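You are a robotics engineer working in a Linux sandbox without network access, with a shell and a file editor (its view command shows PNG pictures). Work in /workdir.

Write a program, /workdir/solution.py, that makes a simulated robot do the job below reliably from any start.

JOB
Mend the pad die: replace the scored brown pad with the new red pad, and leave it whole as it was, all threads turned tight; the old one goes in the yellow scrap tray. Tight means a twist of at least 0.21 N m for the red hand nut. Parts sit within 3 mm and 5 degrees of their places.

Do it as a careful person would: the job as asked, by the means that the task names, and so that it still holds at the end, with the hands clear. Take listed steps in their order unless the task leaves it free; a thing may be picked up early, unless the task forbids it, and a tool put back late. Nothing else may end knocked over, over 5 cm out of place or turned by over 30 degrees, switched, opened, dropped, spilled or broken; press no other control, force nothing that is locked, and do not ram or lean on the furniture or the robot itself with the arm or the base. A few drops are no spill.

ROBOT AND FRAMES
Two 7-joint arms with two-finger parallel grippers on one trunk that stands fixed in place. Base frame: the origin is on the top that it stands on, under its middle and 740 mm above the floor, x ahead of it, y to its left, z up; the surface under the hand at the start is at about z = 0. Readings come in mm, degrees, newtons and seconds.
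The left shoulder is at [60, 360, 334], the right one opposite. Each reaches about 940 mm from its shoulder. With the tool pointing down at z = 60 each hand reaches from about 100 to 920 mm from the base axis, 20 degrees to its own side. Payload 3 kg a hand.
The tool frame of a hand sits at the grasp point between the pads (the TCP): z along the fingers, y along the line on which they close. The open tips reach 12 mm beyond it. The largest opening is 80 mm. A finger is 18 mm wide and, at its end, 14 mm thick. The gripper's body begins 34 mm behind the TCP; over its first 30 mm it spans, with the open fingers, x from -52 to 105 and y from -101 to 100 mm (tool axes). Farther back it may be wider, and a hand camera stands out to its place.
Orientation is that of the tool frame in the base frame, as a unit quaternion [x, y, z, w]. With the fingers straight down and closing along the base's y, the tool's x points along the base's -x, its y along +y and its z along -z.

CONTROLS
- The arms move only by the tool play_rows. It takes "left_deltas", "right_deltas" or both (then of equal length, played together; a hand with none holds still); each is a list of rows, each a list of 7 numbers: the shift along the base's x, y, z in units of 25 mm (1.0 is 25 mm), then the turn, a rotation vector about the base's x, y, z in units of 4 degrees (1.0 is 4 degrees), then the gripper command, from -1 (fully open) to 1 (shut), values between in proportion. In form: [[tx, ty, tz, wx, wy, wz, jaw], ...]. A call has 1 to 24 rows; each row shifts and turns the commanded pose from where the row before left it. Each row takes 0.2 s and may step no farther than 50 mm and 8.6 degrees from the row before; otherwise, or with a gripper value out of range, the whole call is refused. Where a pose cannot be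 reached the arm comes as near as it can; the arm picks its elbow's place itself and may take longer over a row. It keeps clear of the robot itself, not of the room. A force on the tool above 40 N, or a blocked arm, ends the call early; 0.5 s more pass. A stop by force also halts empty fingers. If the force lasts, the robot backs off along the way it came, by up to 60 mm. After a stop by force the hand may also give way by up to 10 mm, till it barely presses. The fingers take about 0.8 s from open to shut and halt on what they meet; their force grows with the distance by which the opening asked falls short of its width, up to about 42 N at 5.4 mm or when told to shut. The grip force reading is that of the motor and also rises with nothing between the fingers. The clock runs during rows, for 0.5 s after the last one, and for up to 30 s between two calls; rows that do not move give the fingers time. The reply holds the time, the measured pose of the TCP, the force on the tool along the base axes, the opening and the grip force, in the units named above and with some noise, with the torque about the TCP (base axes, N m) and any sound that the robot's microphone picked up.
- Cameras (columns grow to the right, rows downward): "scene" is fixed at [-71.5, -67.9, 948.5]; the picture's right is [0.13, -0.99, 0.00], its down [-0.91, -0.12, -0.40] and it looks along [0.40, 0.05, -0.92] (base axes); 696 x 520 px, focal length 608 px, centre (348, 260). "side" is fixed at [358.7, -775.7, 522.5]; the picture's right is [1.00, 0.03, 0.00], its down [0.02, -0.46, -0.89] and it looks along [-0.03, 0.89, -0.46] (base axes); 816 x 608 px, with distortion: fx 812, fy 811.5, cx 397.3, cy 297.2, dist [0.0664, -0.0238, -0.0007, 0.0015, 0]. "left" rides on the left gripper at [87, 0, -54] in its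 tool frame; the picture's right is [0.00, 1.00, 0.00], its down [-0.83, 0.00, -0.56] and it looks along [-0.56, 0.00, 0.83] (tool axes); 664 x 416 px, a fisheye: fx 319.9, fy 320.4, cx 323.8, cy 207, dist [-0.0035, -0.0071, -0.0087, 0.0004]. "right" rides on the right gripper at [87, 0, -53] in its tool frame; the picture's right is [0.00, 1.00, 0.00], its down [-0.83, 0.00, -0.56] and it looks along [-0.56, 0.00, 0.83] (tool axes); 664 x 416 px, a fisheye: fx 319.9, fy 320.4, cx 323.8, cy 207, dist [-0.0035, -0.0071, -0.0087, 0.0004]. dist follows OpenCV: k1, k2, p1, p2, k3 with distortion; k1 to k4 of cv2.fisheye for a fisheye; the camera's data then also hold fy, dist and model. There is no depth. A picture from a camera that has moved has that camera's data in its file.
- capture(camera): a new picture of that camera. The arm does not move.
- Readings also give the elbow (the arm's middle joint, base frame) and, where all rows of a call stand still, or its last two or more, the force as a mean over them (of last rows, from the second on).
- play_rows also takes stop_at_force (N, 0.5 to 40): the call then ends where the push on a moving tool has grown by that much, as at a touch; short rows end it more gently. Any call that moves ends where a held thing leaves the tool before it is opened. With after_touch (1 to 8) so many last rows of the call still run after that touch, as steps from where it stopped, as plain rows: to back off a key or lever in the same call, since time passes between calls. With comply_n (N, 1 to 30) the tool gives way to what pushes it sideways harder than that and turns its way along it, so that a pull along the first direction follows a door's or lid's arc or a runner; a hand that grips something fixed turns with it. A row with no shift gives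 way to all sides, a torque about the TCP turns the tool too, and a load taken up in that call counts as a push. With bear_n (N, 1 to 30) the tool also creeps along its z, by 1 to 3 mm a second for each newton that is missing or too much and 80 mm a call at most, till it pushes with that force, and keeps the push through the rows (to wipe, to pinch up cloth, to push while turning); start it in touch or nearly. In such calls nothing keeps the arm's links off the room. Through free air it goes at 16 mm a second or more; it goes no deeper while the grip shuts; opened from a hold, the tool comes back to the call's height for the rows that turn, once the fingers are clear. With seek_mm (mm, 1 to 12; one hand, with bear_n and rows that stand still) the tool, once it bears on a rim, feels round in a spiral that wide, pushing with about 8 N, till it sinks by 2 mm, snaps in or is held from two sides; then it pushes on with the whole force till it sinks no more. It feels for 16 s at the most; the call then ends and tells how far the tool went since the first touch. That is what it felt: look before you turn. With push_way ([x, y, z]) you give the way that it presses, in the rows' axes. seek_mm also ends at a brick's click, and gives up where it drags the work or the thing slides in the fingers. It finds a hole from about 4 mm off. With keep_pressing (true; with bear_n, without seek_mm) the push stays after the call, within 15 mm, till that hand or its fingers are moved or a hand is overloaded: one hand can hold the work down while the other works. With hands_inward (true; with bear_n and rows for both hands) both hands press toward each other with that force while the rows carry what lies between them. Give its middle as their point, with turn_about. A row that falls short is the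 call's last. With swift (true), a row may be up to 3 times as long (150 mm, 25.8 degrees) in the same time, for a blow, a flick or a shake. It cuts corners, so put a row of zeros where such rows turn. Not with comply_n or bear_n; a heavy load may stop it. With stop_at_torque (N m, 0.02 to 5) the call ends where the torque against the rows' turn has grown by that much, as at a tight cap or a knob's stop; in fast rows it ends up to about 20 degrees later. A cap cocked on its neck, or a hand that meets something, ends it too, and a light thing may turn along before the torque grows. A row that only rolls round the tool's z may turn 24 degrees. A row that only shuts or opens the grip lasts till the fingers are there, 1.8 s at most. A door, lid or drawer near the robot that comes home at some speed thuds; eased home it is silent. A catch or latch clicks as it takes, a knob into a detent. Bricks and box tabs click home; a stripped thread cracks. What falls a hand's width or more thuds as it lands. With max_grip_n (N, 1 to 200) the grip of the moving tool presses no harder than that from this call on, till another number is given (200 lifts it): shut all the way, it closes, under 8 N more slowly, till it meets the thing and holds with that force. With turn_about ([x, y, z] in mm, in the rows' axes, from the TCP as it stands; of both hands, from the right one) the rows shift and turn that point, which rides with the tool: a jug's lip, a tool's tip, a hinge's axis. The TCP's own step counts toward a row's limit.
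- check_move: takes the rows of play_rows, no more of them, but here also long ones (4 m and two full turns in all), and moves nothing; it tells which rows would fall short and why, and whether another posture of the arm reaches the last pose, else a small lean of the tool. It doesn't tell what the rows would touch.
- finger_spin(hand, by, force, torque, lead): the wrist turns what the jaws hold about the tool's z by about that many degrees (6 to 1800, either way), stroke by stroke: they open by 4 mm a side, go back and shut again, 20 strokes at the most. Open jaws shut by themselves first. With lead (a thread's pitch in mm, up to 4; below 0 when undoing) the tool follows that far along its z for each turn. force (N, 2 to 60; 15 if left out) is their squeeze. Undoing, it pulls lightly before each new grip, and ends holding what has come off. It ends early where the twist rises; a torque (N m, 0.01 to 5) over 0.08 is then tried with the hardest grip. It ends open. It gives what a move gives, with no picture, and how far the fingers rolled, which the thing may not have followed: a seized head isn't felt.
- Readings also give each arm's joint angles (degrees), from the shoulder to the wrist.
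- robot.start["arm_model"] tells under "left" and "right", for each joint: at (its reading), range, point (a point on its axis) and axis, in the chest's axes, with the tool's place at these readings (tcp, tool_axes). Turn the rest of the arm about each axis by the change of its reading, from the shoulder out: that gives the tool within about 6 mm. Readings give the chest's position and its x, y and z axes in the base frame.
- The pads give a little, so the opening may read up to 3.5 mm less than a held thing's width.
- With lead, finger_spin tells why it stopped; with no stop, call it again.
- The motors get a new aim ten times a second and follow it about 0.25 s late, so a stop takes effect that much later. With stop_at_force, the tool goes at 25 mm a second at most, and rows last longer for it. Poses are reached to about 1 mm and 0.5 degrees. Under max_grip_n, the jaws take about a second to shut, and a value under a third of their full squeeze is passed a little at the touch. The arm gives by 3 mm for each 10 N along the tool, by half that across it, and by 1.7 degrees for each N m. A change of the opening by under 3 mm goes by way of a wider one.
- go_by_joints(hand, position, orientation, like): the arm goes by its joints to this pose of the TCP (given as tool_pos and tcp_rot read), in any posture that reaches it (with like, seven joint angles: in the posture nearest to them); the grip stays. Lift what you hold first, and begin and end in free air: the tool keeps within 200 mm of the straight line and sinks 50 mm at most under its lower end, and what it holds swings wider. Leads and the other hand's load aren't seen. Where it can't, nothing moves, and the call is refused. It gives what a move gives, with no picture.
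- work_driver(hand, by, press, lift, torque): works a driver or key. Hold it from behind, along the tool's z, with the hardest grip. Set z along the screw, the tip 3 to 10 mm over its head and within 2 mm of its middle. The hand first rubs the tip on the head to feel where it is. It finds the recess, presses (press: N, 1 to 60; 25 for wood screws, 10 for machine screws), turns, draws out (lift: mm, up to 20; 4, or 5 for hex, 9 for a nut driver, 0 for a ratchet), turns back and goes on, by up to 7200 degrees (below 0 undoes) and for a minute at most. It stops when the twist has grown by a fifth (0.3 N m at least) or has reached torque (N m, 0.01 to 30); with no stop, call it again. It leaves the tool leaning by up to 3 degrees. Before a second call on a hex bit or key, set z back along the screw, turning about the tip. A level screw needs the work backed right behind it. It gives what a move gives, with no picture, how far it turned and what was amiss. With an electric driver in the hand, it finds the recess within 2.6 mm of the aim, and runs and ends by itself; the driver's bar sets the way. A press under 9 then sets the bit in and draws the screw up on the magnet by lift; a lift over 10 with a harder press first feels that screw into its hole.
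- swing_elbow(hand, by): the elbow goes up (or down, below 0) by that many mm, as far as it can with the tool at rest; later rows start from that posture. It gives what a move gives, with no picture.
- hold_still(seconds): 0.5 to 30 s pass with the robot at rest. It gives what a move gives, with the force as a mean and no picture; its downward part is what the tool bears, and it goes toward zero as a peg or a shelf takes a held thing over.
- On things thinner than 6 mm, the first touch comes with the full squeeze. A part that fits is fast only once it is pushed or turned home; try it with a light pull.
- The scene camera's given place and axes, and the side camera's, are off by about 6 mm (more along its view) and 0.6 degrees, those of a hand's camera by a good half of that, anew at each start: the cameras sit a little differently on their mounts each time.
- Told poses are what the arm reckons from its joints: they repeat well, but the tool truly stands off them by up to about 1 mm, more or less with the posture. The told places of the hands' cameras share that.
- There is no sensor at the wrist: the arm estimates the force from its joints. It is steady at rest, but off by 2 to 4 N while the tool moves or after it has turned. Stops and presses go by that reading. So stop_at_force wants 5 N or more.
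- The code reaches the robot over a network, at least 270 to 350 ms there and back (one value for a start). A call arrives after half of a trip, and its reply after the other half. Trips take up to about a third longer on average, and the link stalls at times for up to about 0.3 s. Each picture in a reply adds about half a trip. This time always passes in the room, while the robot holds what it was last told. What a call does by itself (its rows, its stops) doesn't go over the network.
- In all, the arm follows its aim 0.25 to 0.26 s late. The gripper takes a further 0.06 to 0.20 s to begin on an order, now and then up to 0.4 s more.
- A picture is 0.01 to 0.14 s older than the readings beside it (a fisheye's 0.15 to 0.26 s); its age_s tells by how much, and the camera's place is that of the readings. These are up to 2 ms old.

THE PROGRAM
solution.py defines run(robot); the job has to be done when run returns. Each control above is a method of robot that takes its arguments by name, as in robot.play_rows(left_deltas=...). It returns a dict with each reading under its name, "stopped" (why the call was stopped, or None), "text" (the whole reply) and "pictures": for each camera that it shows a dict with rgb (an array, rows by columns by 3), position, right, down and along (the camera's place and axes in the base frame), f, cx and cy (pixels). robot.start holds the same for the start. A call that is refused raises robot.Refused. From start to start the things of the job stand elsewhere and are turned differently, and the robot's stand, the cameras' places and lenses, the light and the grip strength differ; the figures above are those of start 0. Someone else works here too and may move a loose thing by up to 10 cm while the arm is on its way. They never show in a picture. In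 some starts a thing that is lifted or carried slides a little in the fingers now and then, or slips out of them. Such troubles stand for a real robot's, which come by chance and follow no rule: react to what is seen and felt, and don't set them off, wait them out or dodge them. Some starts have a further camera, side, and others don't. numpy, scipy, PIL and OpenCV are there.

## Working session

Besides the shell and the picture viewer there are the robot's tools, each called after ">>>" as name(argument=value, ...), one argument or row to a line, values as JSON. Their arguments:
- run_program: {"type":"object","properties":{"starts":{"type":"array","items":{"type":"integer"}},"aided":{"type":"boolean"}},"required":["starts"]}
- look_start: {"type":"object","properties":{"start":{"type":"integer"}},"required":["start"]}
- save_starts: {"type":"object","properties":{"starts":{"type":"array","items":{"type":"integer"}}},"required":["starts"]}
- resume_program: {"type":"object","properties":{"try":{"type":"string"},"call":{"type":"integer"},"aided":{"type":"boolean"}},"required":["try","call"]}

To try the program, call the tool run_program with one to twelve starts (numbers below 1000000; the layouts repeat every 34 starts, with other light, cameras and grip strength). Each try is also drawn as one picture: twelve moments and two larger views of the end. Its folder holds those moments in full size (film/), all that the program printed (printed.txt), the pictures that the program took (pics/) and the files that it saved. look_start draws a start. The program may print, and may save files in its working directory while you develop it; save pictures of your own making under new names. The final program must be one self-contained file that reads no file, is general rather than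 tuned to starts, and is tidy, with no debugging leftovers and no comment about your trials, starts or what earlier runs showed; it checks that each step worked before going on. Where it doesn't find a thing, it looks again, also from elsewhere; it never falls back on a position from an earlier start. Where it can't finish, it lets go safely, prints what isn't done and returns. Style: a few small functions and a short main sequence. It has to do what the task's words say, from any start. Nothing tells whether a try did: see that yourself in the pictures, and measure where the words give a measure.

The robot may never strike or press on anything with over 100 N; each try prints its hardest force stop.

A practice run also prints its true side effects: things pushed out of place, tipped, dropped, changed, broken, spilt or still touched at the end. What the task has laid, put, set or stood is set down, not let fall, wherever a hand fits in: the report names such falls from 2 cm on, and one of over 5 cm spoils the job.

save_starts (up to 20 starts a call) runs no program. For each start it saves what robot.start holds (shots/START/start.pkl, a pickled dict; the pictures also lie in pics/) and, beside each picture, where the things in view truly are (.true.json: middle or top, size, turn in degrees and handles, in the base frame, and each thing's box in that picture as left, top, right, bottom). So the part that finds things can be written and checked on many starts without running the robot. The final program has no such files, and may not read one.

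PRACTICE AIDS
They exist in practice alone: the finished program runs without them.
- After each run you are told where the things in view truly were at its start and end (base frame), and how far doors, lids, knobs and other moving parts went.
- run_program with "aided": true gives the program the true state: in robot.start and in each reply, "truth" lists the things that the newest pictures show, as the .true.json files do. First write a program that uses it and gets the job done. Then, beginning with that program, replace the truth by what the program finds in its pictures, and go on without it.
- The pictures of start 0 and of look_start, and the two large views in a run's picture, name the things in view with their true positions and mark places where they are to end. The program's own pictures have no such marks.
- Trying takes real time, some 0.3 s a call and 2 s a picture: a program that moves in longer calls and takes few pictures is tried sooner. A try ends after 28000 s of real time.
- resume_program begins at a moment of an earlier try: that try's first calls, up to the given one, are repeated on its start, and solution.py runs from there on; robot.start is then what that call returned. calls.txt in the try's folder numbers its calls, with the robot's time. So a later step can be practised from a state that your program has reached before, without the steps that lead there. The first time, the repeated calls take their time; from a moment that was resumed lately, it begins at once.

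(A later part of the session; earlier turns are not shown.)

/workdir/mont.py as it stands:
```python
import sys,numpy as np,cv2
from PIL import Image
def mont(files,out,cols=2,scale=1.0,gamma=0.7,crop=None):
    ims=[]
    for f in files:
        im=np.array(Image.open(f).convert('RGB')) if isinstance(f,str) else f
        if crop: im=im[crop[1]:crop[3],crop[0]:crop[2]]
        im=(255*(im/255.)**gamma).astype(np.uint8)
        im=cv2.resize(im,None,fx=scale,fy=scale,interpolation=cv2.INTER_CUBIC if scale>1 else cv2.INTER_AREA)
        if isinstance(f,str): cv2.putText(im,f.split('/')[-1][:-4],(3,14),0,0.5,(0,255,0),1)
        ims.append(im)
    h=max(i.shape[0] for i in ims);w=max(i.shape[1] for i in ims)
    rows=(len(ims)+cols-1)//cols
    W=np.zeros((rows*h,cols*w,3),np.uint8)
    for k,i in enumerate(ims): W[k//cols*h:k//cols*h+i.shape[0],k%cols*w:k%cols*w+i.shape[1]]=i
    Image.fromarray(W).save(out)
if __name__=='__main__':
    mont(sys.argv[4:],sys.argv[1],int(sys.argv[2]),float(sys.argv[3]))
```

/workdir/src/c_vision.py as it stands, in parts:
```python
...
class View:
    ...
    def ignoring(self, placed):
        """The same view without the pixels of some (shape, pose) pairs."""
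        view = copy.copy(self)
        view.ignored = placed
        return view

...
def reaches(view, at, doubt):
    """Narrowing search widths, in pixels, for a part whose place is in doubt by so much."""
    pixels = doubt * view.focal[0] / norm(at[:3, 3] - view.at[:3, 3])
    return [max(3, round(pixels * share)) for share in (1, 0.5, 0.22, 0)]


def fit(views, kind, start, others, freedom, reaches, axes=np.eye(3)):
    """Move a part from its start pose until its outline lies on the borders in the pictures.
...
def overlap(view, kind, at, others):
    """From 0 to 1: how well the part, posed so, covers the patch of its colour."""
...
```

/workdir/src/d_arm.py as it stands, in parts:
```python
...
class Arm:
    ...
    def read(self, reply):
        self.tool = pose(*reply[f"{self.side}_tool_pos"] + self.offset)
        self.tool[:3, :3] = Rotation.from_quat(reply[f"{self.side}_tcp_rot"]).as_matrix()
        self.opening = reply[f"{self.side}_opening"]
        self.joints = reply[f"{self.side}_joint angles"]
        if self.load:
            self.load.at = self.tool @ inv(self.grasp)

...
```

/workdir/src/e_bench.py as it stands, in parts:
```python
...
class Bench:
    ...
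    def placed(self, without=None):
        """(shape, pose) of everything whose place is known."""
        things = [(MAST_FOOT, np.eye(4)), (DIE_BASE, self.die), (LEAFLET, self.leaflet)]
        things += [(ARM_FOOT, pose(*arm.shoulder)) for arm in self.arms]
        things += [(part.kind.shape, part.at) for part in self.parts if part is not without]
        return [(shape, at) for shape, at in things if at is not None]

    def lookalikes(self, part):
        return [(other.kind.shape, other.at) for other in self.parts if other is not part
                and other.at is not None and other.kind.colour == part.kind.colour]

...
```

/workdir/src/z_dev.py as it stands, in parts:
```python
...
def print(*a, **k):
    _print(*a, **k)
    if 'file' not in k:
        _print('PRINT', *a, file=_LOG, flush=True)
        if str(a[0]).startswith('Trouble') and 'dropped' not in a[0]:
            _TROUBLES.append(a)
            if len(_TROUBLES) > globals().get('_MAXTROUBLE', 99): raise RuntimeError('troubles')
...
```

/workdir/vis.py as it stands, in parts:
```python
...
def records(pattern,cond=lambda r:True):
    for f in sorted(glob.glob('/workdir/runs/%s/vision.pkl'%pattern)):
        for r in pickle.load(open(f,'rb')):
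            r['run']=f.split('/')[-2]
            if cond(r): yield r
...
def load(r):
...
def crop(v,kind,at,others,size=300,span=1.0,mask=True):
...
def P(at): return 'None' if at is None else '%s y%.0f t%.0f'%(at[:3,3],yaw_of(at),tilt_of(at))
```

```bash
cd /workdir && cat src/z_dev.py; cat vis.py; cat ed.py; cat t_plan.py; ls runs | tail -30; nproc
```

```text
# ================= development hooks
import pickle as _pk, time as _time, os as _os, traceback as _tb
np.set_printoptions(suppress=True, precision=1, linewidth=200)
_LOG = open(globals().get('_LOGNAME', 'log.txt'), 'w'); _CALLS = []; _TRUTH = []
def _log(*a): print(*a, file=_LOG, flush=True)
_print = print
def print(*a, **k):
    _print(*a, **k)
    if 'file' not in k:
        _print('PRINT', *a, file=_LOG, flush=True)
        if str(a[0]).startswith('Trouble') and 'dropped' not in a[0]:
            _TROUBLES.append(a)
            if len(_TROUBLES) > globals().get('_MAXTROUBLE', 99): raise RuntimeError('troubles')
_TROUBLES = []
def _P(at): return 'None' if at is None else '%s y%.1f t%.1f' % (at[:3, 3].round(1), yaw_of(at), tilt_of(at))
def _strip(r): return {**r, 'pictures': {c: {k: v for k, v in p.items() if k != 'rgb'} for c, p in r.get('pictures', {}).items()}}
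_NAMES = {'keeper plate': 'keeper plate', 'scrap tray': 'yellow scrap tray', 'brown pad': 'scored brown pad', 'red pad': 'new red pad', 'left nut': 'red hand nut', 'right nut': 'red hand nut'}
def _true(part, at):
    c = [t for t in _TRUTH if t['name'] == _NAMES[part.name] and 'centre' in t]
    if not c: return ''
    if at is None: return ' TRUE ' + str([(t['centre'], t['yaw'], t['tilt']) for t in c])
    t = min(c, key=lambda t: norm(t['centre'] - at[:3, 3]))
    return ' ERR %s y%.1f truetilt %s' % ((at[:3, 3] - t['centre']).round(1), wrapped(yaw_of(at) - t['yaw'], part.kind.period), t['tilt'])
def _files(d): return [_os.path.abspath(d) + '/pics/' + f for f in sorted(_os.listdir(d + '/pics'), key=lambda f: int(f.split('_')[0])) if f.endswith('png') and not f.startswith('000')]
class _Proxy:
    def __init__(s, robot, replay=None, upto=0):
        s.r = robot; s.Refused = robot.Refused; s.dir = replay; s.upto = upto
        s.old = _pk.load(open(replay + '/calls.pkl', 'rb')) if replay else None
        if replay:
            for p, f in zip([p for c in s.old if c[0] == 'capture' for p in c[2]['pictures'].values() if 'file' not in p], _files(replay)): p['file'] = f
        s.start = s.old[0][2] if replay else robot.start
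        _CALLS.append(('start', {}, _strip(s.start)))
    def __getattr__(s, name):
        def call(**k):
            n = len(_CALLS); m = sum(not isinstance(c[2], str) for c in _CALLS)
            if s.old and m <= s.upto:
                nm, kk, r = s.old[n]
                assert nm == name, ('replay differs', n, nm, name)
                if isinstance(r, dict):
                    for c, p in r.get('pictures', {}).items():
                        p['rgb'] = cv2.imread(p['file'])[..., ::-1]
            else:
                try: r = getattr(s.r, name)(**k)
                except s.Refused as e: r = str(e)
            if isinstance(r, str):
                _CALLS.append((name, k, r)); _log(m, name, 'REFUSED', r); raise s.Refused(r)
            _CALLS.append((name, k, _strip(r)))
            if 'leant' in r.get('text', '') and name != 'check_move': _log(r['text']); raise RuntimeError(r['stopped'])
            if 'truth' in r: _TRUTH[:] = r['truth']
            sides = [k['hand']] if 'hand' in k else [x for x in ('left', 'right') if x + '_deltas' in k]
            if name == 'capture': _log(m, 'capture', k['camera']); _PIC[:] = ['%03d_%s' % (m, k['camera']), dict(_CALLS[-1][2]['pictures'][k['camera']], index=sum('file' not in p for c in _CALLS if c[0] == 'capture' for p in c[2]['pictures'].values()) - 1)]
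            elif name == 'check_move': _log(m, 'check', sides, r['text'][:200])
            else:
              for d in sides:
                R = (Rotation.from_quat(r[d + '_tcp_rot']) * Rotation.from_quat([0, 1, 0, 0])).as_euler('ZYX', degrees=True)
                extra = [l[:200] for l in r['text'].split('\n') if not l.startswith(('left_', 'right_', 't:', 'chest', 'right joints', 'left joints'))]
                _log(m, 't%.0f' % r['t'], name[:6], d[0], len(k.get(d + '_deltas', [])), {a: b for a, b in k.items() if not isinstance(b, (list, str))} or '', np.array(r[d + '_tool_pos']), R.round(1), 'o', r[d + '_opening'], 'F', np.array(r[d + '_contact_force']).round().astype(int), 'e', np.array(r[d + '_elbow'][:2]).round().astype(int), 'q', np.array(r[d + '_joint angles']).round().astype(int), extra or '')
            return r
        return call
def _wrap(owner, name, after=None, before=None):
    f = getattr(owner, name, None) if owner else globals().get(name)
    if f is None: return
    def g(*a, **k):
        if before: before(*a, **k)
        t = _time.process_time(); r = f(*a, **k); t = _time.process_time() - t
        if after: _log('     ', name, after(r, *a, **k), '(%.1fs)' % t)
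        return r
    setattr(owner, name, g) if owner else globals().__setitem__(name, g)
_PIC = []; _VISION = []
def _record(fn, b, p, v):
    a = [a for a in b.arms if a.side in _PIC[0]]
    _VISION.append(dict(fn=fn, file=_PIC[0], picture=_PIC[1], camera=v.at, part=p.name, parts={q.name: q.at for q in b.parts}, die=b.die, leaflet=b.leaflet, tool=a[0].tool if a else None, opening=a[0].opening if a else None, truth=list(_TRUTH)))
_wrap(Bench, 'seen_at', lambda r, b, p, v, *a, **k: '%s %s ov %.2f%s' % (p.name, _P(r), 0 if r is None else overlap(v.ignoring(b.lookalikes(p)), p.kind, r, b.placed(p)), _true(p, r)), lambda b, p, v, *a, **k: _record('seen', b, p, v))
_wrap(None, 'calibrate', lambda r, *a: 'corr %s %s die %s nuts %s' % (*difference(np.eye(4), r[0]), _P(r[1]), r[2]))
_wrap(None, 'search_leaflet', lambda r, *a: '%.2f %s' % (r[0], _P(r[1])))
_wrap(None, 'choose', lambda r, b, p, *a, **k: 'None' if r is None else '%s %s approach %s o%d goal %s' % (p.name, r.arm.side, _P(r.hold.approach @ FINGERS_DOWN), r.opening, _P(r.goal)))
_wrap(None, 'check_hold', lambda r, b, a, v, *x: '%s in tool %s ov %.2f%s' % (a.load.name, _P(FINGERS_DOWN @ inv(a.grasp)), overlap(v.ignoring(b.lookalikes(a.load)), a.load.kind, a.load.at, b.placed(a.load)), _true(a.load, a.load.at)), lambda b, a, v, *x: _record('held', b, a.load, v))
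def _seated(b, p, v):
    _record('seated', b, p, v); v = v.ignoring(b.lookalikes(p))
    at = fit([v], p.kind, p.at, b.placed(p), (0.1, 0.1, 4, 2, 2, 30) if p.kind is NUT else (0.3, 0.3, 4, 2, 2, 1), reaches(v, p.at, 7))
    _log('      seated', p.name, _P(at), 'ov %.2f' % overlap(v, p.kind, at, b.placed(p)), _true(p, at))
_wrap(None, 'check_seated', None, _seated)
_HUNT = []
_wrap(Bench, 'hunt', lambda r, b, p: '%s %s%s' % (p.name, _P(r), _true(p, r)), lambda b, p: _HUNT.__setitem__(slice(None), [b, p]))
_wrap(Bench, 'close_views', lambda r, *a: len(r), lambda *a: _HUNT.append(1))
_wrap(None, 'search_fallen', lambda r, *a: (_HUNT.pop(), _VISION.append(dict(fn='fallen', part=_HUNT[1].name, tool=None, count=len(a[0]), rough=a[2])), '%.2f %s' % (r[0], _P(r[1])) + _true(_HUNT[1], r[1]))[-1])
_view = Arm.view
def _view2(a):
    v = _view(a)
    if len(_HUNT) == 3: _record('close', *_HUNT[:2], v)
    return v
Arm.view = _view2
_travel = Bench.travel; _DROPPED = []; _STEP = []
def _travel2(b, arm, end):
    rng = np.random.default_rng(int(abs(b.die[0, 3]) * 1e6) % 100000 + len(_CALLS)) if b.die is not None else None
    if not arm.load or _STEP[0] in _DROPPED or rng.random() > globals().get('_DROP', 0): return _travel(b, arm, end)
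    play = arm.play
    def play2(rows, **k):
        del arm.play; _DROPPED.append(_STEP[0]); n = rng.integers(0, max(len(rows) - 3, 1)); part = arm.load
        _log('!!!!! DROP', part.name, n, len(rows)); jaw = 1 - min(arm.opening + 25, 80) / 40
        arm.load = None; play(rows[:n] + [r[:6] + [jaw] for r in rows[n:n + 4]]); part.at = None
        raise Trouble('dropped ' + part.name)
    arm.play = play2
    return _travel(b, arm, end)
Bench.travel = _travel2
_wrap(None, 'succeeds', None, lambda b, s, *t: _STEP.__setitem__(slice(None), [_STEPS[0]]))
_wrap(None, 'succeeds', lambda r, *a: r, lambda b, s, *t: _log('=====', s.__name__, [getattr(x, 'name', '') for x in t]))
_succeeds = succeeds; _STEPS = [0]
def succeeds(*a):
    _STEPS[0] += 1
    if _STEPS[0] > globals().get('_MAXSTEPS', 99): raise RuntimeError('enough')
    return _succeeds(*a)
_run = run
def run(robot):
    try: _run(_Proxy(robot, *globals().get('_REPLAY', ())))
    except RuntimeError as e: print('DEV STOP', e)
    except Exception: print(_tb.format_exc())
    finally:
        if '_LOGNAME' not in globals(): _pk.dump(_CALLS, open('calls.pkl', 'wb')); _pk.dump(_VISION, open('vision.pkl', 'wb'))
"""offline vision records"""
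import glob,pickle,sys,time
for f in sorted(glob.glob('/workdir/src/[a-y]_*.py')): exec(compile(open(f).read(),f,'exec'))
from mont import mont
np.set_printoptions(suppress=True,precision=1,linewidth=200)
NAMES={'keeper plate': 'keeper plate', 'scrap tray': 'yellow scrap tray', 'brown pad': 'scored brown pad', 'red pad': 'new red pad', 'left nut': 'red hand nut', 'right nut': 'red hand nut'}
class _R: start=pickle.load(open('/workdir/shots/0/start.pkl','rb'))
def records(pattern,cond=lambda r:True):
    for f in sorted(glob.glob('/workdir/runs/%s/vision.pkl'%pattern)):
        for r in pickle.load(open(f,'rb')):
            r['run']=f.split('/')[-2]
            if cond(r): yield r
def files(run): return [f for f in sorted(glob.glob('/workdir/runs/%s/pics/*.png'%run),key=lambda f:int(f.split('/')[-1].split('_')[0])) if '/000_' not in f]
def load(r):
    b=Bench(_R); b.die,b.leaflet=r['die'],r['leaflet']
    for p in b.parts: p.at=r['parts'][p.name]
    pic={**r['picture'],'rgb':cv2.imread(r['picture'].get('file') or files(r['run'])[r['picture']['index']])[...,::-1]}
    v=View(pic,r['camera'],[] if r['tool'] is None else [(hand_shape(round(r['opening'])),r['tool'])])
    p=[p for p in b.parts if p.name==r['part']][0]
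    c=[t for t in r['truth'] if t['name']==NAMES[p.name] and 'centre' in t]
    t=min(c,key=lambda t:0 if p.at is None else norm(t['centre']-p.at[:3,3])) if c else None
    return b,p,v,t
def crop(v,kind,at,others,size=300,span=1.0,mask=True):
    px=v.project(transform(at,kind.shape.corners)); c=(px.min(0)+px.max(0))/2; h=np.ptp(px,axis=0).max()*span
    s=size/(2*h); M=np.array([[s,0,size/2-s*c[0]],[0,s,size/2-s*c[1]]])
    im=np.clip(cv2.warpAffine(v.rgb,M,(size,size))**.8*140,0,255).astype(np.uint8)
    if mask:
        m=(cv2.warpAffine(v.mask(kind.colour),M,(size,size))>.5).astype(np.uint8)
        im[m>cv2.erode(m,np.ones((3,3)))]=(255,255,0)
    for p in outline(v,kind.shape,at,others)[1]: cv2.circle(im,tuple(np.round(M@[*p,1]).astype(int).tolist()),1,(0,255,0),-1)
    return im
def P(at): return 'None' if at is None else '%s y%.0f t%.0f'%(at[:3,3],yaw_of(at),tilt_of(at))
def sub(f,a,b,n=1):
    import glob
    p=glob.glob('/workdir/src/%s_*.py'%f)[0]; s=open(p).read()
    assert s.count(a)>=1 and (n==0 or s.count(a)==n),(f,a,s.count(a))
    open(p,'w').write(s.replace(a,b))
"""offline planner on recorded overviews: python t_plan.py run-pattern"""
exec(open('vis.py').read())
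Arm.can_reach=lambda s,*c: s.wrist(c[-1])[0]>280 and abs(s.wrist(c[-1])[1])<150
for pat in sys.argv[1:]:
  for d in sorted(glob.glob('runs/'+pat)):
    r=next(records(d.split('/')[-1],lambda r:r['tool'] is None and r['parts']['red pad'] is not None),None)
    if r is None: continue
    b,p,v,t=load(r); b.table.update(v,b.placed())
    for p,(_,at,_) in zip(b.parts,assembled(b.die)): p.at=at
    t0=time.time(); out=d.split('start')[-1]
    fs=lambda p: (lambda: free_spots(b,p))
    for p,g in [(b.nuts[0],fs(b.nuts[0])),(b.nuts[1],fs(b.nuts[1])),(b.keeper,fs(b.keeper)),(b.old_pad,lambda:alike(OLD_PAD,OLD_PAD.shape.standing(b.tray.at,4))),(b.new_pad,lambda:alike(NEW_PAD,b.die@PAD_SEAT)),(b.keeper,lambda:alike(KEEPER,b.die@KEEPER_SEAT,20))]+[(n,lambda s=s:alike(NUT,b.die@s)) for n,s in zip(b.nuts,NUT_SEATS)]:
        c=choose(b,p,b.arms,holds(b,p),g()); tag=''
        if not c:
            c=choose(b,p,b.arms,holds(b,p,True),free_spots(b,p))
            if c: tag='VIA[%s]'%P(c.hold.approach@FINGERS_DOWN); p.at=c.goal; c=choose(b,p,b.arms,holds(b,p),g())
        if not c: out+=' FAIL '+p.name; break
        g=c.hold.grasp
        out+=' %s%s%d'%(tag,c.arm.side[0],c.arm.strain(p.at@g)+c.arm.strain(c.goal@g))+('s%.0f'%g[0,3] if abs(g[0,3])>1 else ''); p.at=c.goal
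        if p.at[2,3]<10: out+='(%d,%d)'%tuple(p.at[:2,3]-b.die[:2,3])
    print(out,'%.0fs'%(time.time()-t0))
017_start26
017_start3
017_start32
017_start4
018_start24
019_start35
019_start38
019_start43
019_start44
019_start45
019_start46
019_start48
019_start50
019_start52
019_start60
019_start65
019_start66
020_start38
021_start68
021_start69
021_start70
021_start71
021_start72
021_start73
021_start74
021_start75
021_start76
021_start77
021_start78
021_start79
2
```

```bash
cd /workdir && cat mont.py; cat > t_seat.py <<'E'
exec(open('vis.py').read())
ims=[]
for r in records(sys.argv[1],lambda r:r['fn']=='seated'):
    b,p,v,t=load(r); v=v.ignoring(b.lookalikes(p)); o=b.placed(p)
    at=fit([v],p.kind,p.at,o,(0.3,0.3,4,2,2,1),reaches(v,p.at,7))
    print(r['run'],p.name,P(p.at),P(at),'%.2f %.2f'%(overlap(v,p.kind,p.at,o),overlap(v,p.kind,at,o)),t and (t['centre'],t['yaw'],t['tilt']),reaches(v,p.at,7))
    ims+=[crop(v,p.kind,p.at,o,450,.7),crop(v,p.kind,at,o,450,.7)]
cv2.imwrite('pics/a.png',np.vstack([np.hstack(ims[0:8:2]),np.hstack(ims[1:8:2])])[...,::-1])
E
rm -f pics/a.png; python t_seat.py '021*'
```

```text
import sys,numpy as np,cv2
from PIL import Image
def mont(files,out,cols=2,scale=1.0,gamma=0.7,crop=None):
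    ims=[]
    for f in files:
        im=np.array(Image.open(f).convert('RGB')) if isinstance(f,str) else f
        if crop: im=im[crop[1]:crop[3],crop[0]:crop[2]]
        im=(255*(im/255.)**gamma).astype(np.uint8)
        im=cv2.resize(im,None,fx=scale,fy=scale,interpolation=cv2.INTER_CUBIC if scale>1 else cv2.INTER_AREA)
        if isinstance(f,str): cv2.putText(im,f.split('/')[-1][:-4],(3,14),0,0.5,(0,255,0),1)
        ims.append(im)
    h=max(i.shape[0] for i in ims);w=max(i.shape[1] for i in ims)
    rows=(len(ims)+cols-1)//cols
    W=np.zeros((rows*h,cols*w,3),np.uint8)
    for k,i in enumerate(ims): W[k//cols*h:k//cols*h+i.shape[0],k%cols*w:k%cols*w+i.shape[1]]=i
    Image.fromarray(W).save(out)
if __name__=='__main__':
    mont(sys.argv[4:],sys.argv[1],int(sys.argv[2]),float(sys.argv[3]))
021_start69 red pad [255.9 -59.8  48. ] y90 t0 [256.1 -45.5  61.1] y90 t3 1.00 0.83 ([255.0, -60.0, 48.0], -90.0, 0) [15, 7, 3, 3]
021_start69 red pad [255.9 -59.8  48. ] y90 t0 [256.1 -46.2  60.9] y90 t4 1.00 0.83 ([255.0, -60.0, 48.0], -90.0, 0) [15, 7, 3, 3]
021_start69 red pad [255.9 -59.8  48. ] y90 t0 [255.7 -45.9  60.3] y90 t4 0.99 0.83 ([255.0, -60.0, 48.0], -90.0, 0) [15, 7, 3, 3]
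021_start74 red pad [355.  -60.1  48. ] y90 t0 [354.9 -45.9  61.6] y90 t4 1.00 0.83 ([355.0, -60.0, 48.0], 90.0, 0) [14, 7, 3, 3]
021_start74 red pad [355.  -60.1  48. ] y90 t0 [354.5 -45.2  61.2] y90 t3 0.99 0.83 ([355.0, -60.0, 48.0], 90.0, 0) [14, 7, 3, 3]
021_start74 red pad [355.  -60.1  48. ] y90 t0 [354.8 -44.   61.4] y90 t2 1.00 0.82 ([355.0, -60.0, 48.0], 90.0, 0) [14, 7, 3, 3]
021_start74 red pad [355.  -60.1  48. ] y90 t0 [354.7 -46.8  60.8] y90 t4 1.00 0.83 ([355.0, -60.0, 48.0], 90.0, 0) [14, 7, 3, 3]
021_start74 red pad [355.  -60.1  48. ] y90 t0 [354.6 -45.4  61. ] y90 t2 1.00 0.83 ([355.0, -60.0, 48.0], 90.0, 0) [14, 7, 3, 3]
021_start75 red pad [355.2  -9.8  48. ] y90 t0 [355.9 -28.5  62.4] y90 t3 1.00 0.79 ([355.0, -10.0, 48.0], -90.0, 0) [15, 8, 3, 3]
021_start75 red pad [355.2  -9.8  48. ] y90 t0 [354.4   7.3  61.4] y90 t2 1.00 0.81 ([355.0, -10.0, 48.0], -90.0, 0) [15, 7, 3, 3]
021_start75 red pad [355.2  -9.8  48. ] y90 t0 [355.4   5.4  61.3] y90 t2 1.00 0.83 ([355.0, -10.0, 48.0], -90.0, 0) [15, 7, 3, 3]
021_start75 red pad [355.2  -9.8  48. ] y90 t0 [355.1   6.3  61.3] y90 t2 1.00 0.80 ([355.0, -10.0, 48.0], -90.0, 0) [15, 7, 3, 3]
021_start77 red pad [354.7 -10.2  48. ] y90 t0 [354.5   3.3  59.5] y90 t3 1.00 0.83 ([355.0, -10.0, 48.0], -90.0, 0) [15, 8, 3, 3]
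```

View /workdir/pics/a.png

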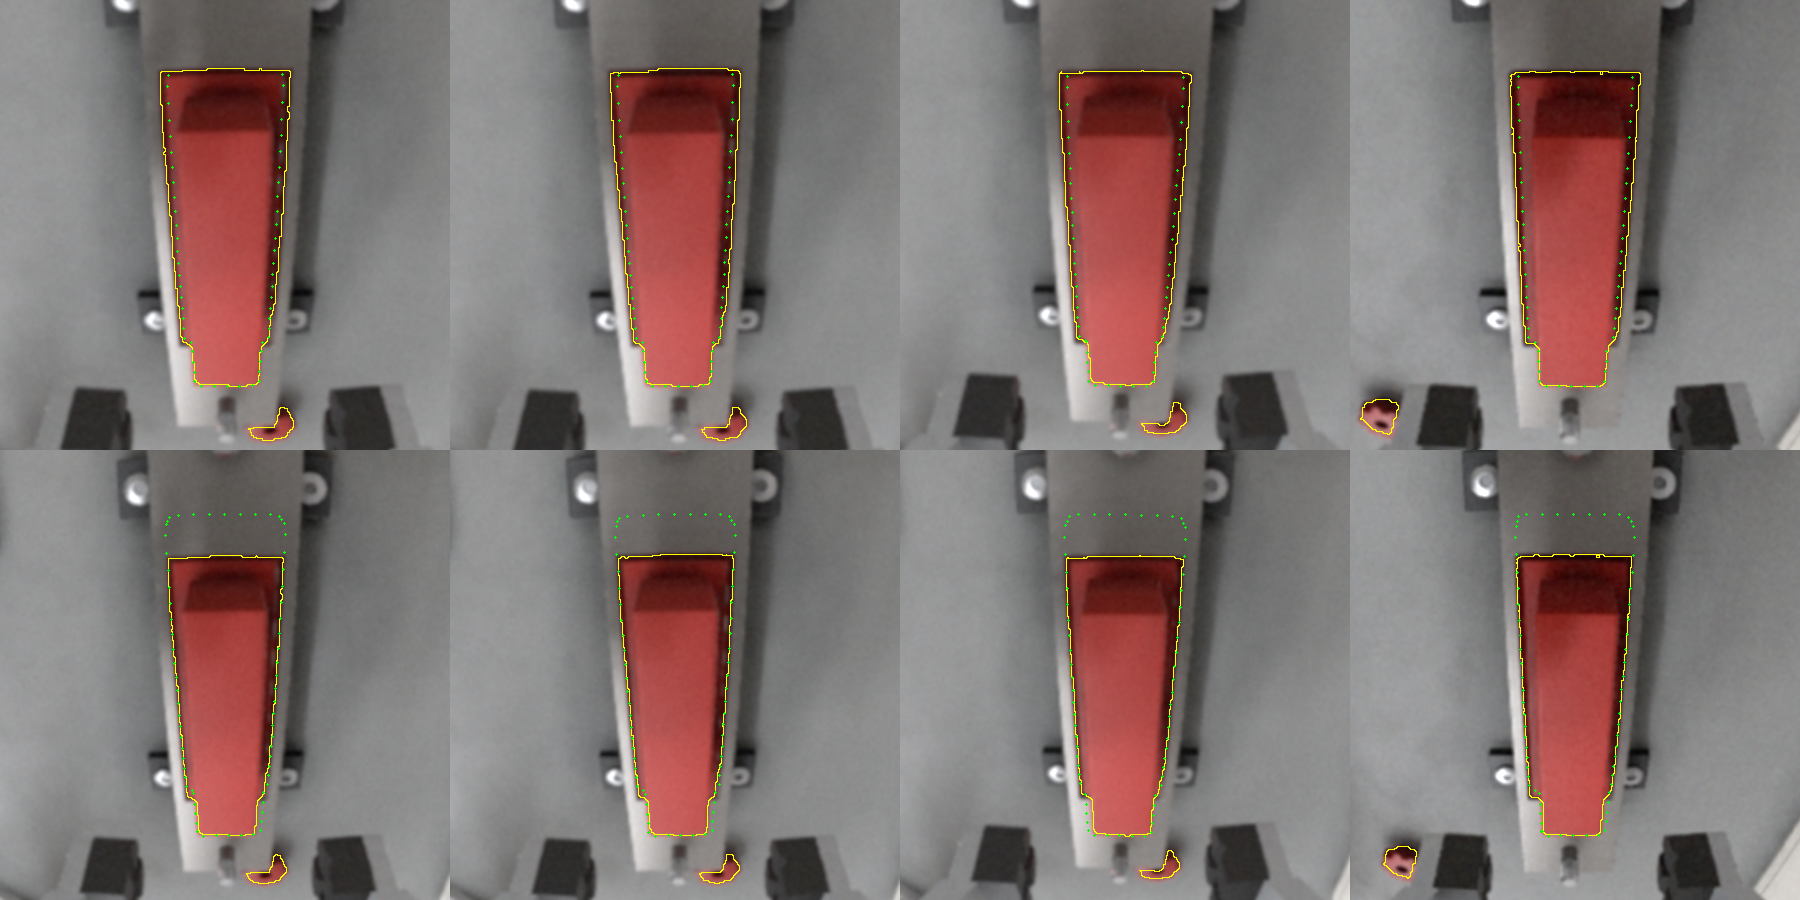

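```bash
cd /workdir && n=$(grep -n 'DROP' runs/021_start72/log.txt | tail -1 | cut -d: -f1); tail -n +$n runs/021_start72/log.txt | grep -v ' check ' | cut -c1-210 | sed -e 's/ e \[.*q \[[^]]*\]//' | head -90
```

```text
!!!!! DROP right nut 8 23
83 t203 play_r l 12  [ 333.1 -213.7   82.3] [-90.6   0.2   0.1] o 53.3 F [-1  4  4] 
PRINT Trouble: dropped right nut.
84 t204 play_r l 2  [ 333.1 -213.6   82.4] [-90.4   0.1   0.1] o 65.3 F [-1  3  3] 
85 t206 play_r l 3  [ 333.4 -213.7  142.4] [-90.4   0.1   0.1] o 65.3 F [0 1 3] 
86 t209 play_r l 10  [ 329.3 -109.6  330.4] [-105.4   -0.2   -0.1] o 65.3 F [ 0 -1  2] 
87 t212 go_by_ l 0  [509.7 360.4 500.3] [ 0.1  0.1 -0.2] o 65.3 F [1 0 1] 
88 capture scene
      search_leaflet 0.38 [497.3  59.9   0. ] y4.0 t0.0 (0.7s)
      seen_at scrap tray [364.8 166.7  15. ] y89.9 t0.0 ov 0.96 (0.1s)
      seen_at red pad [ 163.4 -263.1   20. ] y138.0 t0.0 ov 0.93 ERR [-2.6 -3.1  0. ] y0.0 truetilt 0 (0.1s)
89 capture scene
91 t217 go_by_ l 0  [ 329.6 -110.4  330.3] [-105.     0.3   -0. ] o 65.3 F [2 1 4] 
92 t222 play_r l 21  [ 339.3 -189.9  119.7] [132.   -0.4  -0.1] o 80.0 F [-2  1  4] 
93 capture left
95 t227 play_r l 16  [ 340.3 -190.6  120. ] [-148.3   -0.1    0.2] o 80.0 F [-1  0  4] 
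96 capture left
98 t232 play_r l 16  [ 338.9 -190.6  120.1] [-68.    0.1  -0.2] o 80.0 F [ 0 -1  3] 
99 capture left
101 t237 play_r l 16  [ 339.8 -190.2  119.8] [11.7 -0.   0.3] o 80.0 F [0 0 2] 
102 capture left
      close_views 4 (0.5s)
      search_fallen 0.96 [ 339.9 -190.3    7. ] y-4.4 t0.0 ERR [-1.1 -0.3  0. ] y0.6 truetilt 0 (11.6s)
      hunt right nut [ 339.9 -190.3    7. ] y-4.4 t0.0 ERR [-1.1 -0.3  0. ] y0.6 truetilt 0 (12.1s)
      choose None (0.3s)
      choose right nut left approach [-0.   0.   8.4] y-90.0 t15.0 o49 goal [ 280. -270.    7.] y-90.0 t0.0 (0.6s)
105 t265 play_r l 21  [ 339.6 -190.2   75.7] [-94.6  14.9  -0.2] o 48.9 F [0 3 4] 
106 capture left
      seen_at right nut [ 340.1 -190.4    7. ] y-4.5 t0.0 ov 0.93 ERR [-0.9 -0.4  0. ] y0.5 truetilt 0 (0.1s)
107 t270 play_r l 17 {'stop_at_force': 6} [ 340.2 -190.3   15.2] [-94.5  15.2   0.1] o 48.9 F [ 0 -1  1] 
108 capture left
      seen_at right nut None ov 0.00 TRUE [([355.0, 26.0, 59.0], -90.0, 0), ([341.0, -190.0, 7.0], 40.0, 0)] (0.1s)
109 t272 play_r l 3  [ 339.7 -190.4   75.2] [-94.5  15.1   0.2] o 48.9 F [-1 -2 -3] 
      choose right nut left approach [0.  0.  8.4] y-90.0 t15.0 o49 goal [ 280. -270.    7.] y-90.0 t0.0 (0.5s)
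112 t280 play_r l 6  [ 339.9 -190.3   75. ] [-94.5  15.   -0.3] o 48.9 F [ 0 -2  0] 
113 capture left
      seen_at right nut [ 339.9 -190.3    7. ] y-4.6 t0.0 ov 0.92 ERR [-1.1 -0.3  0. ] y0.4 truetilt 0 (0.1s)
114 t285 play_r l 16 {'stop_at_force': 6} [ 340.9 -190.3   15.9] [-94.5  15.2   0.1] o 48.9 F [0 0 2] 
115 capture left
      seen_at right nut None ov 0.00 TRUE [([355.0, 26.0, 59.0], -90.0, 0), ([341.0, -190.0, 7.0], 40.0, 0)] (0.1s)
116 t287 play_r l 3  [ 340.4 -190.4   75.6] [-94.5  15.2   0.1] o 48.9 F [ 1  0 -1] 
      choose right nut left approach [0.  0.  8.4] y-90.0 t15.0 o49 goal [ 280. -270.    7.] y-90.0 t0.0 (0.4s)
119 t295 play_r l 6  [ 340.5 -190.4   75.4] [-94.6  14.9  -0.4] o 48.9 F [1 1 1] 
120 capture left
      seen_at right nut [ 339.8 -190.9    7. ] y-4.8 t0.0 ov 0.91 ERR [-1.2 -0.9  0. ] y0.2 truetilt 0 (0.1s)
121 t299 play_r l 16 {'stop_at_force': 6} [ 339.7 -190.9   15.2] [-95.   15.2   0.1] o 48.9 F [ 0 -1  1] 
122 capture left
      seen_at right nut None ov 0.00 TRUE [([355.0, 26.0, 59.0], -90.0, 0), ([341.0, -190.0, 7.0], 40.0, 0)] (0.1s)
123 t301 play_r l 3  [ 339.  -190.9   76.2] [-95.   15.2   0.1] o 48.9 F [ 0 -3 -1] 
      choose right nut left approach [0.  0.  8.4] y-90.0 t15.0 o49 goal [ 280. -270.    7.] y-90.0 t0.0 (0.5s)
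126 t310 play_r l 6  [ 340.3 -191.1   74.9] [-94.4  14.8   0.4] o 48.9 F [-1 -1  0] 
127 capture left
      seen_at right nut [ 339.8 -190.5    7. ] y-4.9 t0.0 ov 0.91 ERR [-1.2 -0.5  0. ] y0.1 truetilt 0 (0.1s)
128 t314 play_r l 16 {'stop_at_force': 6} [ 339.7 -189.9   15.2] [-94.8  14.9  -0.1] o 48.9 F [1 0 0] 
129 capture left
      seen_at right nut None ov 0.00 TRUE [([355.0, 26.0, 59.0], -90.0, 0), ([341.0, -190.0, 7.0], 40.0, 0)] (0.1s)
130 t316 play_r l 3  [ 339.5 -190.3   74.9] [-94.9  14.8  -0.1] o 48.9 F [ 1  0 -2] 
      choose right nut left approach [-0.   0.   8.4] y-90.0 t15.0 o49 goal [ 280. -270.    7.] y-90.0 t0.0 (0.5s)
133 t324 play_r l 6  [ 339.6 -190.2   75.9] [-94.8  14.9  -0.1] o 48.9 F [ 0  0 -1] 
134 capture left
      seen_at right nut [ 340.1 -190.6    7. ] y-4.9 t0.0 ov 0.93 ERR [-0.9 -0.6  0. ] y0.1 truetilt 0 (0.1s)
135 t329 play_r l 17 {'stop_at_force': 6} [ 341.1 -191.    15. ] [-94.9  15.2  -0.4] o 48.9 F [0 1 1] 
136 capture left
      seen_at right nut None ov 0.00 TRUE [([355.0, 26.0, 59.0], -90.0, 0), ([341.0, -190.0, 7.0], 40.0, 0)] (0.1s)
137 t331 play_r l 3  [ 340.5 -190.7   75.5] [-95.   15.2  -0.4] o 48.9 F [-1  0  0] 
PRINT Trouble: the fingers did not get round the right nut.
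138 t334 play_r l 12  [ 329.9 -109.5  329.7] [-105.     0.2    0.3] o 48.9 F [ 0 -1  0] 
139 t338 go_by_ l 0  [509.3 360.3 500.2] [-0.2  0.1 -0.2] o 48.9 F [ 2 -1 -1] 
140 capture scene
      search_leaflet 0.38 [497.3  59.9   0. ] y4.0 t0.0 (0.8s)
      seen_at scrap tray [364.8 166.8  15. ] y90.0 t0.0 ov 0.96 (0.1s)
      seen_at red pad [ 163.6 -263.    20. ] y137.9 t0.0 ov 0.93 ERR [-2.4 -3.   0. ] y-0.1 truetilt 0 (0.1s)
      seen_at right nut [ 339.7 -191.     7. ] y-3.1 t0.0 ov 0.89 ERR [-1.3 -1.   0. ] y1.9 truetilt 0 (0.1s)
      choose None (0.3s)
      choose right nut left approach [ 0.  -0.   8.4] y-90.0 t15.0 o49 goal [ 280. -270.    7.] y-90.0 t0.0 (0.5s)
143 t353 go_by_ l 0  [ 329.3 -110.1  329.9] [-105.1    0.1    0.2] o 48.9 F [1 0 0] 
144 t356 play_r l 12  [ 340.9 -190.3   74.7] [-94.8  14.9  -0.1] o 48.9 F [0 0 1] 
145 capture left
      seen_at right nut [ 340.1 -190.3    7. ] y-4.6 t0.0 ov 0.94 ERR [-0.9 -0.3  0. ] y0.4 truetilt 0 (0.1s)
146 t361 play_r l 16 {'stop_at_force': 6} [ 340.5 -190.4   16.5] [-94.3  15.   -0.1] o 48.9 F [ 0 -1  1] 
147 capture left
      seen_at right nut None ov 0.00 TRUE [([355.0, 26.0, 59.0], -90.0, 0), ([341.0, -190.0, 7.0], 40.0, 0)] (0.1s)
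148 t363 play_r l 3  [ 340.5 -190.4   76.6] [-94.3  15.   -0.1] o 48.9 F [ 0 -1 -2] 
      choose right nut left approach [-0.   0.   8.4] y-90.0 t15.0 o49 goal [ 280. -270.    7.] y-90.0 t0.0 (0.5s)
151 t371 play_r l 6  [ 339.3 -190.7   75.2] [-94.8  14.9  -0.1] o 48.9 F [ 2 -1 -2] 
152 capture left
      seen_at right nut [ 339.9 -190.4    7. ] y-4.4 t0.0 ov 0.93 ERR [-1.1 -0.4  0. ] y0.6 truetilt 0 (0.1s)
153 t376 play_r l 16 {'stop_at_force': 6} [ 340.2 -190.5   15. ] [-94.6  15.   -0.2] o 48.9 F [-1 -1  2] 
154 capture left
      seen_at right nut None ov 0.00 TRUE [([355.0, 26.0, 59.0], -90.0, 0), ([341.0, -190.0, 7.0], 40.0, 0)] (0.1s)
```

```bash
cd /workdir && cat > lg.sh <<'E'
#!/bin/bash
# lg.sh run from-call count
awk -v n=$2 '($1+0>=n && $1 ~ /^[0-9]+$/){p=1} p' runs/$1/log.txt | grep -v -e ' check ' -e 'capture' -e search_leaflet -e go_by_ -e close_views | sed -e 's/ e \[.*q \[[^]]*\]//' -e 's/  */ /g' -e 's/play_r //' | cut -c1-200 | head -${3:-60}
E
chmod +x lg.sh; for s in 68 69 70 71 73 76 77 78 79; do echo "== $s"; grep -B1 -e DROP -e PRINT runs/021_start$s/log.txt | grep -v '^--' | cut -c1-110 | awk '/^[0-9]/{printf "%s ",$1;next} /DROP|PRINT/{print}'; done
```

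```text
== 68
!!!!! DROP keeper plate 9 16
163 PRINT Trouble: dropped keeper plate.
!!!!! DROP red pad 7 14
235 PRINT Trouble: dropped red pad.
PRINT Trouble: there is no clear way to set the red pad down.
PRINT Trouble: the red pad does not come to lie handily.
PRINT Trouble: there is no clear way to set the red pad down.
PRINT Trouble: there is no clear way to set the red pad down.
PRINT Trouble: there is no clear way to set the red pad down.
PRINT DEV STOP troubles
== 69
!!!!! DROP keeper plate 7 16
169 PRINT Trouble: dropped keeper plate.
PRINT Trouble: the red pad is not in its seat.
PRINT Trouble: the red pad is not in its seat.
PRINT Trouble: the red pad is not in its seat.
!!!!! DROP red pad 0 6
345 PRINT Trouble: dropped red pad.
376 PRINT Trouble: the fingers did not close rightly on the red pad.
393 PRINT Trouble: the fingers did not close rightly on the red pad.
PRINT DEV STOP troubles
== 70
!!!!! DROP right nut 3 17
85 PRINT Trouble: dropped right nut.
PRINT Trouble: there is no clear way to set the right nut down.
PRINT Trouble: there is no clear way to set the right nut down.
PRINT Trouble: there is no clear way to set the right nut down.
PRINT Trouble: there is no clear way to set the right nut down.
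PRINT Trouble: there is no clear way to set the right nut down.
PRINT DEV STOP troubles
== 71
!!!!! DROP right nut 12 17
90 PRINT Trouble: dropped right nut.
!!!!! DROP left nut 9 21
179 PRINT Trouble: dropped left nut.
228 PRINT Trouble: the left nut is nowhere to be seen.
240 PRINT Trouble: the right arm stopped short: out of reach.
287 PRINT Trouble: the left nut is nowhere to be seen.
334 PRINT Trouble: the left nut is nowhere to be seen.
381 PRINT Trouble: the left nut is nowhere to be seen.
PRINT DEV STOP troubles
== 73
!!!!! DROP right nut 6 17
88 PRINT Trouble: dropped right nut.
142 PRINT Trouble: the fingers did not get round the right nut.
PRINT Trouble: there is no clear way to set the right nut down.
PRINT Trouble: there is no clear way to set the right nut down.
PRINT Trouble: there is no clear way to set the right nut down.
PRINT Trouble: there is no clear way to set the right nut down.
PRINT DEV STOP troubles
== 76
!!!!! DROP right nut 5 17
86 PRINT Trouble: dropped right nut.
140 PRINT Trouble: the fingers did not get round the right nut.
179 PRINT Trouble: the fingers did not get round the right nut.
218 PRINT Trouble: the fingers did not get round the right nut.
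257 PRINT Trouble: the fingers did not get round the right nut.
296 PRINT Trouble: the fingers did not get round the right nut.
PRINT DEV STOP troubles
== 77
!!!!! DROP left nut 11 16
143 PRINT Trouble: dropped left nut.
PRINT Trouble: the red pad is not in its seat.
!!!!! DROP red pad 2 6
261 PRINT Trouble: dropped red pad.
290 PRINT Trouble: the fingers did not close rightly on the red pad.
307 PRINT Trouble: the fingers did not close rightly on the red pad.
324 PRINT Trouble: the fingers did not close rightly on the red pad.
337 PRINT Trouble: the fingers did not close rightly on the red pad.
PRINT DEV STOP troubles
== 78
!!!!! DROP left nut 12 20
141 PRINT Trouble: dropped left nut.
PRINT Trouble: no hand has a clear way with the left nut.
PRINT Trouble: no hand has a clear way with the left nut.
PRINT Trouble: no hand has a clear way with the left nut.
PRINT Trouble: no hand has a clear way with the left nut.
PRINT Trouble: no hand has a clear way with the left nut.
PRINT DEV STOP troubles
== 79
!!!!! DROP keeper plate 9 15
163 PRINT Trouble: dropped keeper plate.
!!!!! DROP brown pad 1 15
214 PRINT Trouble: dropped brown pad.
PRINT Trouble: no hand has a clear way with the brown pad.
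PRINT Trouble: no hand has a clear way with the brown pad.
PRINT Trouble: no hand has a clear way with the brown pad.
PRINT Trouble: no hand has a clear way with the brown pad.
PRINT Trouble: no hand has a clear way with the brown pad.
PRINT DEV STOP troubles
```

```bash
cd /workdir && ./lg.sh 021_start70 100 200 | grep -v -e 'scrap tray' -e 'red pad' | grep -v '^[0-9]* t[0-9]* [lr] [0-9]* \[' | head -50; echo; ./lg.sh 021_start73 143 200 | grep -v -e 'scrap tray' -e 'red pad' | grep -v '^[0-9]* t[0-9]* [lr] [0-9]* \[' | head -30
```

```text
 search_fallen 0.97 [221.2 -62.2 7. ] y69.3 t180.0 ERR [-0.8 0.8 0. ] y0.3 truetilt 180 (11.7s)
 hunt right nut [221.2 -62.2 7. ] y69.3 t180.0 ERR [-0.8 0.8 0. ] y0.3 truetilt 180 (12.3s)
 choose None (0.0s)
 choose None (0.1s)
 choose None (0.1s)
 choose None (0.5s)
 choose None (0.8s)
 choose right nut left approach [-0. 0. -8.4] y-90.0 t165.0 o49 goal [ 130. -120. 7.] y135.0 t180.0 (0.5s)
 seen_at right nut [220.8 -62.3 7. ] y69.5 t180.0 ov 0.96 ERR [-1.2 0.7 0. ] y0.5 truetilt 180 (0.1s)
110 t285 l 16 {'stop_at_force': 6} [220.6 -62.1 15.9] [159.5 15. 0.1] o 49.0 F [1 2 0] 
 seen_at right nut [220.2 -62.4 7. ] y69.9 t180.0 ov 0.95 ERR [-1.8 0.6 0. ] y0.9 truetilt 180 (0.1s)
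113 t290 l 10 {'stop_at_force': 20} [220.6 -62. 55.4] [159.5 15. 0.1] o 28.8 F [-1 -2 -1] 
 check_hold right nut in tool [ 2.1 -0. -8.5] y-90.0 t163.3 ov 0.95 ERR [-1.2 0.9 -0.3] y0.4 truetilt 180 (0.0s)
 choose right nut left approach [ 0. 0.5 -8.7] y-90.0 t163.3 o28 goal [ 130. -120. 7.] y135.0 t180.0 (0.0s)
 check_hold right nut in tool [ 1.7 0. -8.1] y-90.0 t164.7 ov 0.93 ERR [-0.4 1.1 0.8] y0.3 truetilt 178 (0.0s)
119 t305 l 10 {'stop_at_force': 6} [ 129.4 -121.7 16.1] [-135.2 15.1 -0.1] o 28.8 F [-1 -1 1] ["stopped in row 10 (left hand): the force on the tool changed by as much as was asked; the commanded pose
 search_fallen 0.97 [ 129.7 -120.9 7. ] y134.8 t180.0 (12.2s)
 hunt right nut [ 129.7 -120.9 7. ] y134.8 t180.0 (12.7s)
 choose None (0.0s)
 choose None (0.1s)
 choose None (0.1s)
 choose None (0.4s)
 choose None (0.6s)
 choose right nut left approach [ 0. 0. -6.5] y-45.0 t180.0 o49 goal [ 130. -120. 7.] y135.0 t180.0 (0.3s)
 seen_at right nut [ 129.5 -120.9 7. ] y135.2 t180.0 ov 0.96 (0.1s)
144 t382 l 17 {'stop_at_force': 6} [ 129.7 -120.7 13.1] [180. 0.2 -0.1] o 49.0 F [ 2 -2 2] 
 seen_at right nut [ 128.8 -121.2 7. ] y135.5 t180.0 ov 0.94 (0.1s)
147 t387 l 10 {'stop_at_force': 20} [ 129.4 -121. 53.2] [179.9 0.3 0.3] o 28.5 F [-1 1 -1] 
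 check_hold right nut in tool [-2.4 -0. -3.7] y-45.0 t178.0 ov 0.94 ERR [1.8 1. 2.5] y-0.1 truetilt 180 (0.0s)
 choose None (0.0s)
PRINT Trouble: there is no clear way to set the right nut down.
 choose None (0.0s)
149 t401 l 12 {'stop_at_force': 6} [ 129.4 -121.1 13.1] [179.9 0.3 0.3] o 28.5 F [1 1 3] ["stopped in row 12 (left hand): the force on the tool changed by as much as was asked; the commanded pose now 
 search_fallen 0.96 [ 129.6 -121.2 7. ] y134.8 t180.0 (10.9s)
 hunt right nut [ 129.6 -121.2 7. ] y134.8 t180.0 (11.4s)
 choose None (0.0s)
 choose None (0.1s)
 choose None (0.1s)
 choose None (0.4s)
 choose None (0.5s)
 choose right nut left approach [ 0. -0. -6.5] y-45.0 t180.0 o49 goal [ 130. -120. 7.] y135.0 t180.0 (0.3s)
 seen_at right nut [ 129.2 -121.2 7. ] y134.9 t180.0 ov 0.96 (0.1s)
174 t479 l 16 {'stop_at_force': 6} [ 129.1 -121.8 12.9] [179.7 -0.1 0.1] o 49.0 F [-2 -1 -1] 
 seen_at right nut [ 128.8 -121.4 7. ] y135.2 t180.0 ov 0.95 (0.1s)
177 t484 l 10 {'stop_at_force': 20} [ 129.2 -121.7 53.4] [-179.9 0.3 0. ] o 28.5 F [0 0 2] 
 check_hold right nut in tool [-2.9 -0. -3.6] y-45.0 t177.8 ov 0.93 ERR [2.1 0.3 2.8] y0.1 truetilt 180 (0.0s)
 choose None (0.0s)
PRINT Trouble: there is no clear way to set the right nut down.
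 choose None (0.0s)
179 t496 l 12 {'stop_at_force': 6} [ 129.4 -121.4 13.3] [-179.9 0.3 -0.1] o 28.5 F [ 0 -2 0] ["stopped in row 12 (left hand): the force on the tool changed by as much as was asked; the commanded pose 

 seen_at right nut [ 311.1 -177.5 7. ] y100.8 t180.0 ov 0.87 ERR [-0.9 -2.5 0. ] y0.8 truetilt 180 (0.1s)
 choose None (0.0s)
 choose None (0.1s)
 choose None (0.1s)
 choose None (0.6s)
 choose None (0.8s)
 choose right nut left approach [-0. 0. -8.4] y-135.0 t165.0 o49 goal [ 280. -270. 7.] y44.9 t180.0 (0.4s)
 seen_at right nut [ 312.3 -175.6 7. ] y100.6 t180.0 ov 0.94 ERR [ 0.3 -0.6 0. ] y0.6 truetilt 180 (0.1s)
151 t402 l 16 {'stop_at_force': 6} [ 312.2 -176.2 15.5] [-124.4 15. -0. ] o 49.1 F [ 3 -1 0] 
 seen_at right nut None ov 0.00 TRUE [([355.0, 26.0, 59.0], -90.0, 0), ([312.0, -175.0, 7.0], -170.0, 180)] (0.1s)
 choose right nut left approach [ 0. -0. -8.4] y-135.0 t165.0 o49 goal [ 280. -270. 7.] y44.9 t180.0 (0.4s)
 seen_at right nut [ 311.9 -175.5 7. ] y100.2 t180.0 ov 0.92 ERR [-0.1 -0.5 0. ] y0.2 truetilt 180 (0.1s)
158 t417 l 16 {'stop_at_force': 6} [ 311.5 -175.8 15.6] [-124.6 15.2 0. ] o 49.1 F [ 0 -1 0] 
 seen_at right nut None ov 0.00 TRUE [([355.0, 26.0, 59.0], -90.0, 0), ([312.0, -175.0, 7.0], -170.0, 180)] (0.2s)
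 choose right nut left approach [ 0. 0. -8.4] y-135.0 t165.0 o49 goal [ 280. -270. 7.] y44.9 t180.0 (0.3s)
 seen_at right nut [ 311.9 -175.7 7. ] y100.4 t180.0 ov 0.93 ERR [-0.1 -0.7 0. ] y0.4 truetilt 180 (0.1s)
165 t431 l 17 {'stop_at_force': 6} [ 311.9 -176.3 16. ] [-124.6 15.2 0. ] o 49.1 F [ 0 -2 2] 
 seen_at right nut [ 311.9 -176.3 7. ] y96.5 t180.0 ov 0.72 ERR [-0.1 -1.3 0. ] y-3.5 truetilt 180 (0.3s)
168 t436 l 10 {'stop_at_force': 20} [ 312.1 -175.7 55.2] [-124.8 14.7 -0.1] o 28.5 F [ 0 2 -2] 
 check_hold right nut in tool [ 1.9 0. -8.8] y-136.0 t164.8 ov 0.91 ERR [-0.7 -0.3 0.2] y-0.7 truetilt 180 (0.1s)
 choose right nut left approach [ 0.4 0.4 -9. ] y-135.0 t164.8 o28 goal [ 280. -270. 7.] y44.9 t180.0 (0.0s)
 check_hold right nut in tool [ 1.3 -0. -8.6] y-136.1 t164.4 ov 0.93 ERR [-0.1 0. -0.3] y-0.1 truetilt 179 (0.0s)
174 t450 l 10 {'stop_at_force': 6} [ 279.1 -269.9 15.9] [179.8 15.5 -0. ] o 28.5 F [0 0 1] ["stopped in row 10 (left hand): the force on the tool changed by as much as was asked; the commanded pose no
 search_fallen 0.96 [ 280.1 -269.8 7. ] y-135.4 t180.0 ERR [-0.9 0.2 0. ] y-0.4 truetilt 180 (10.7s)
 hunt right nut [ 280.1 -269.8 7. ] y-135.4 t180.0 ERR [-0.9 0.2 0. ] y-0.4 truetilt 180 (11.2s)
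 choose None (0.0s)
 choose None (0.1s)
 choose None (0.1s)
 choose None (1.3s)
 choose None (2.4s)
```

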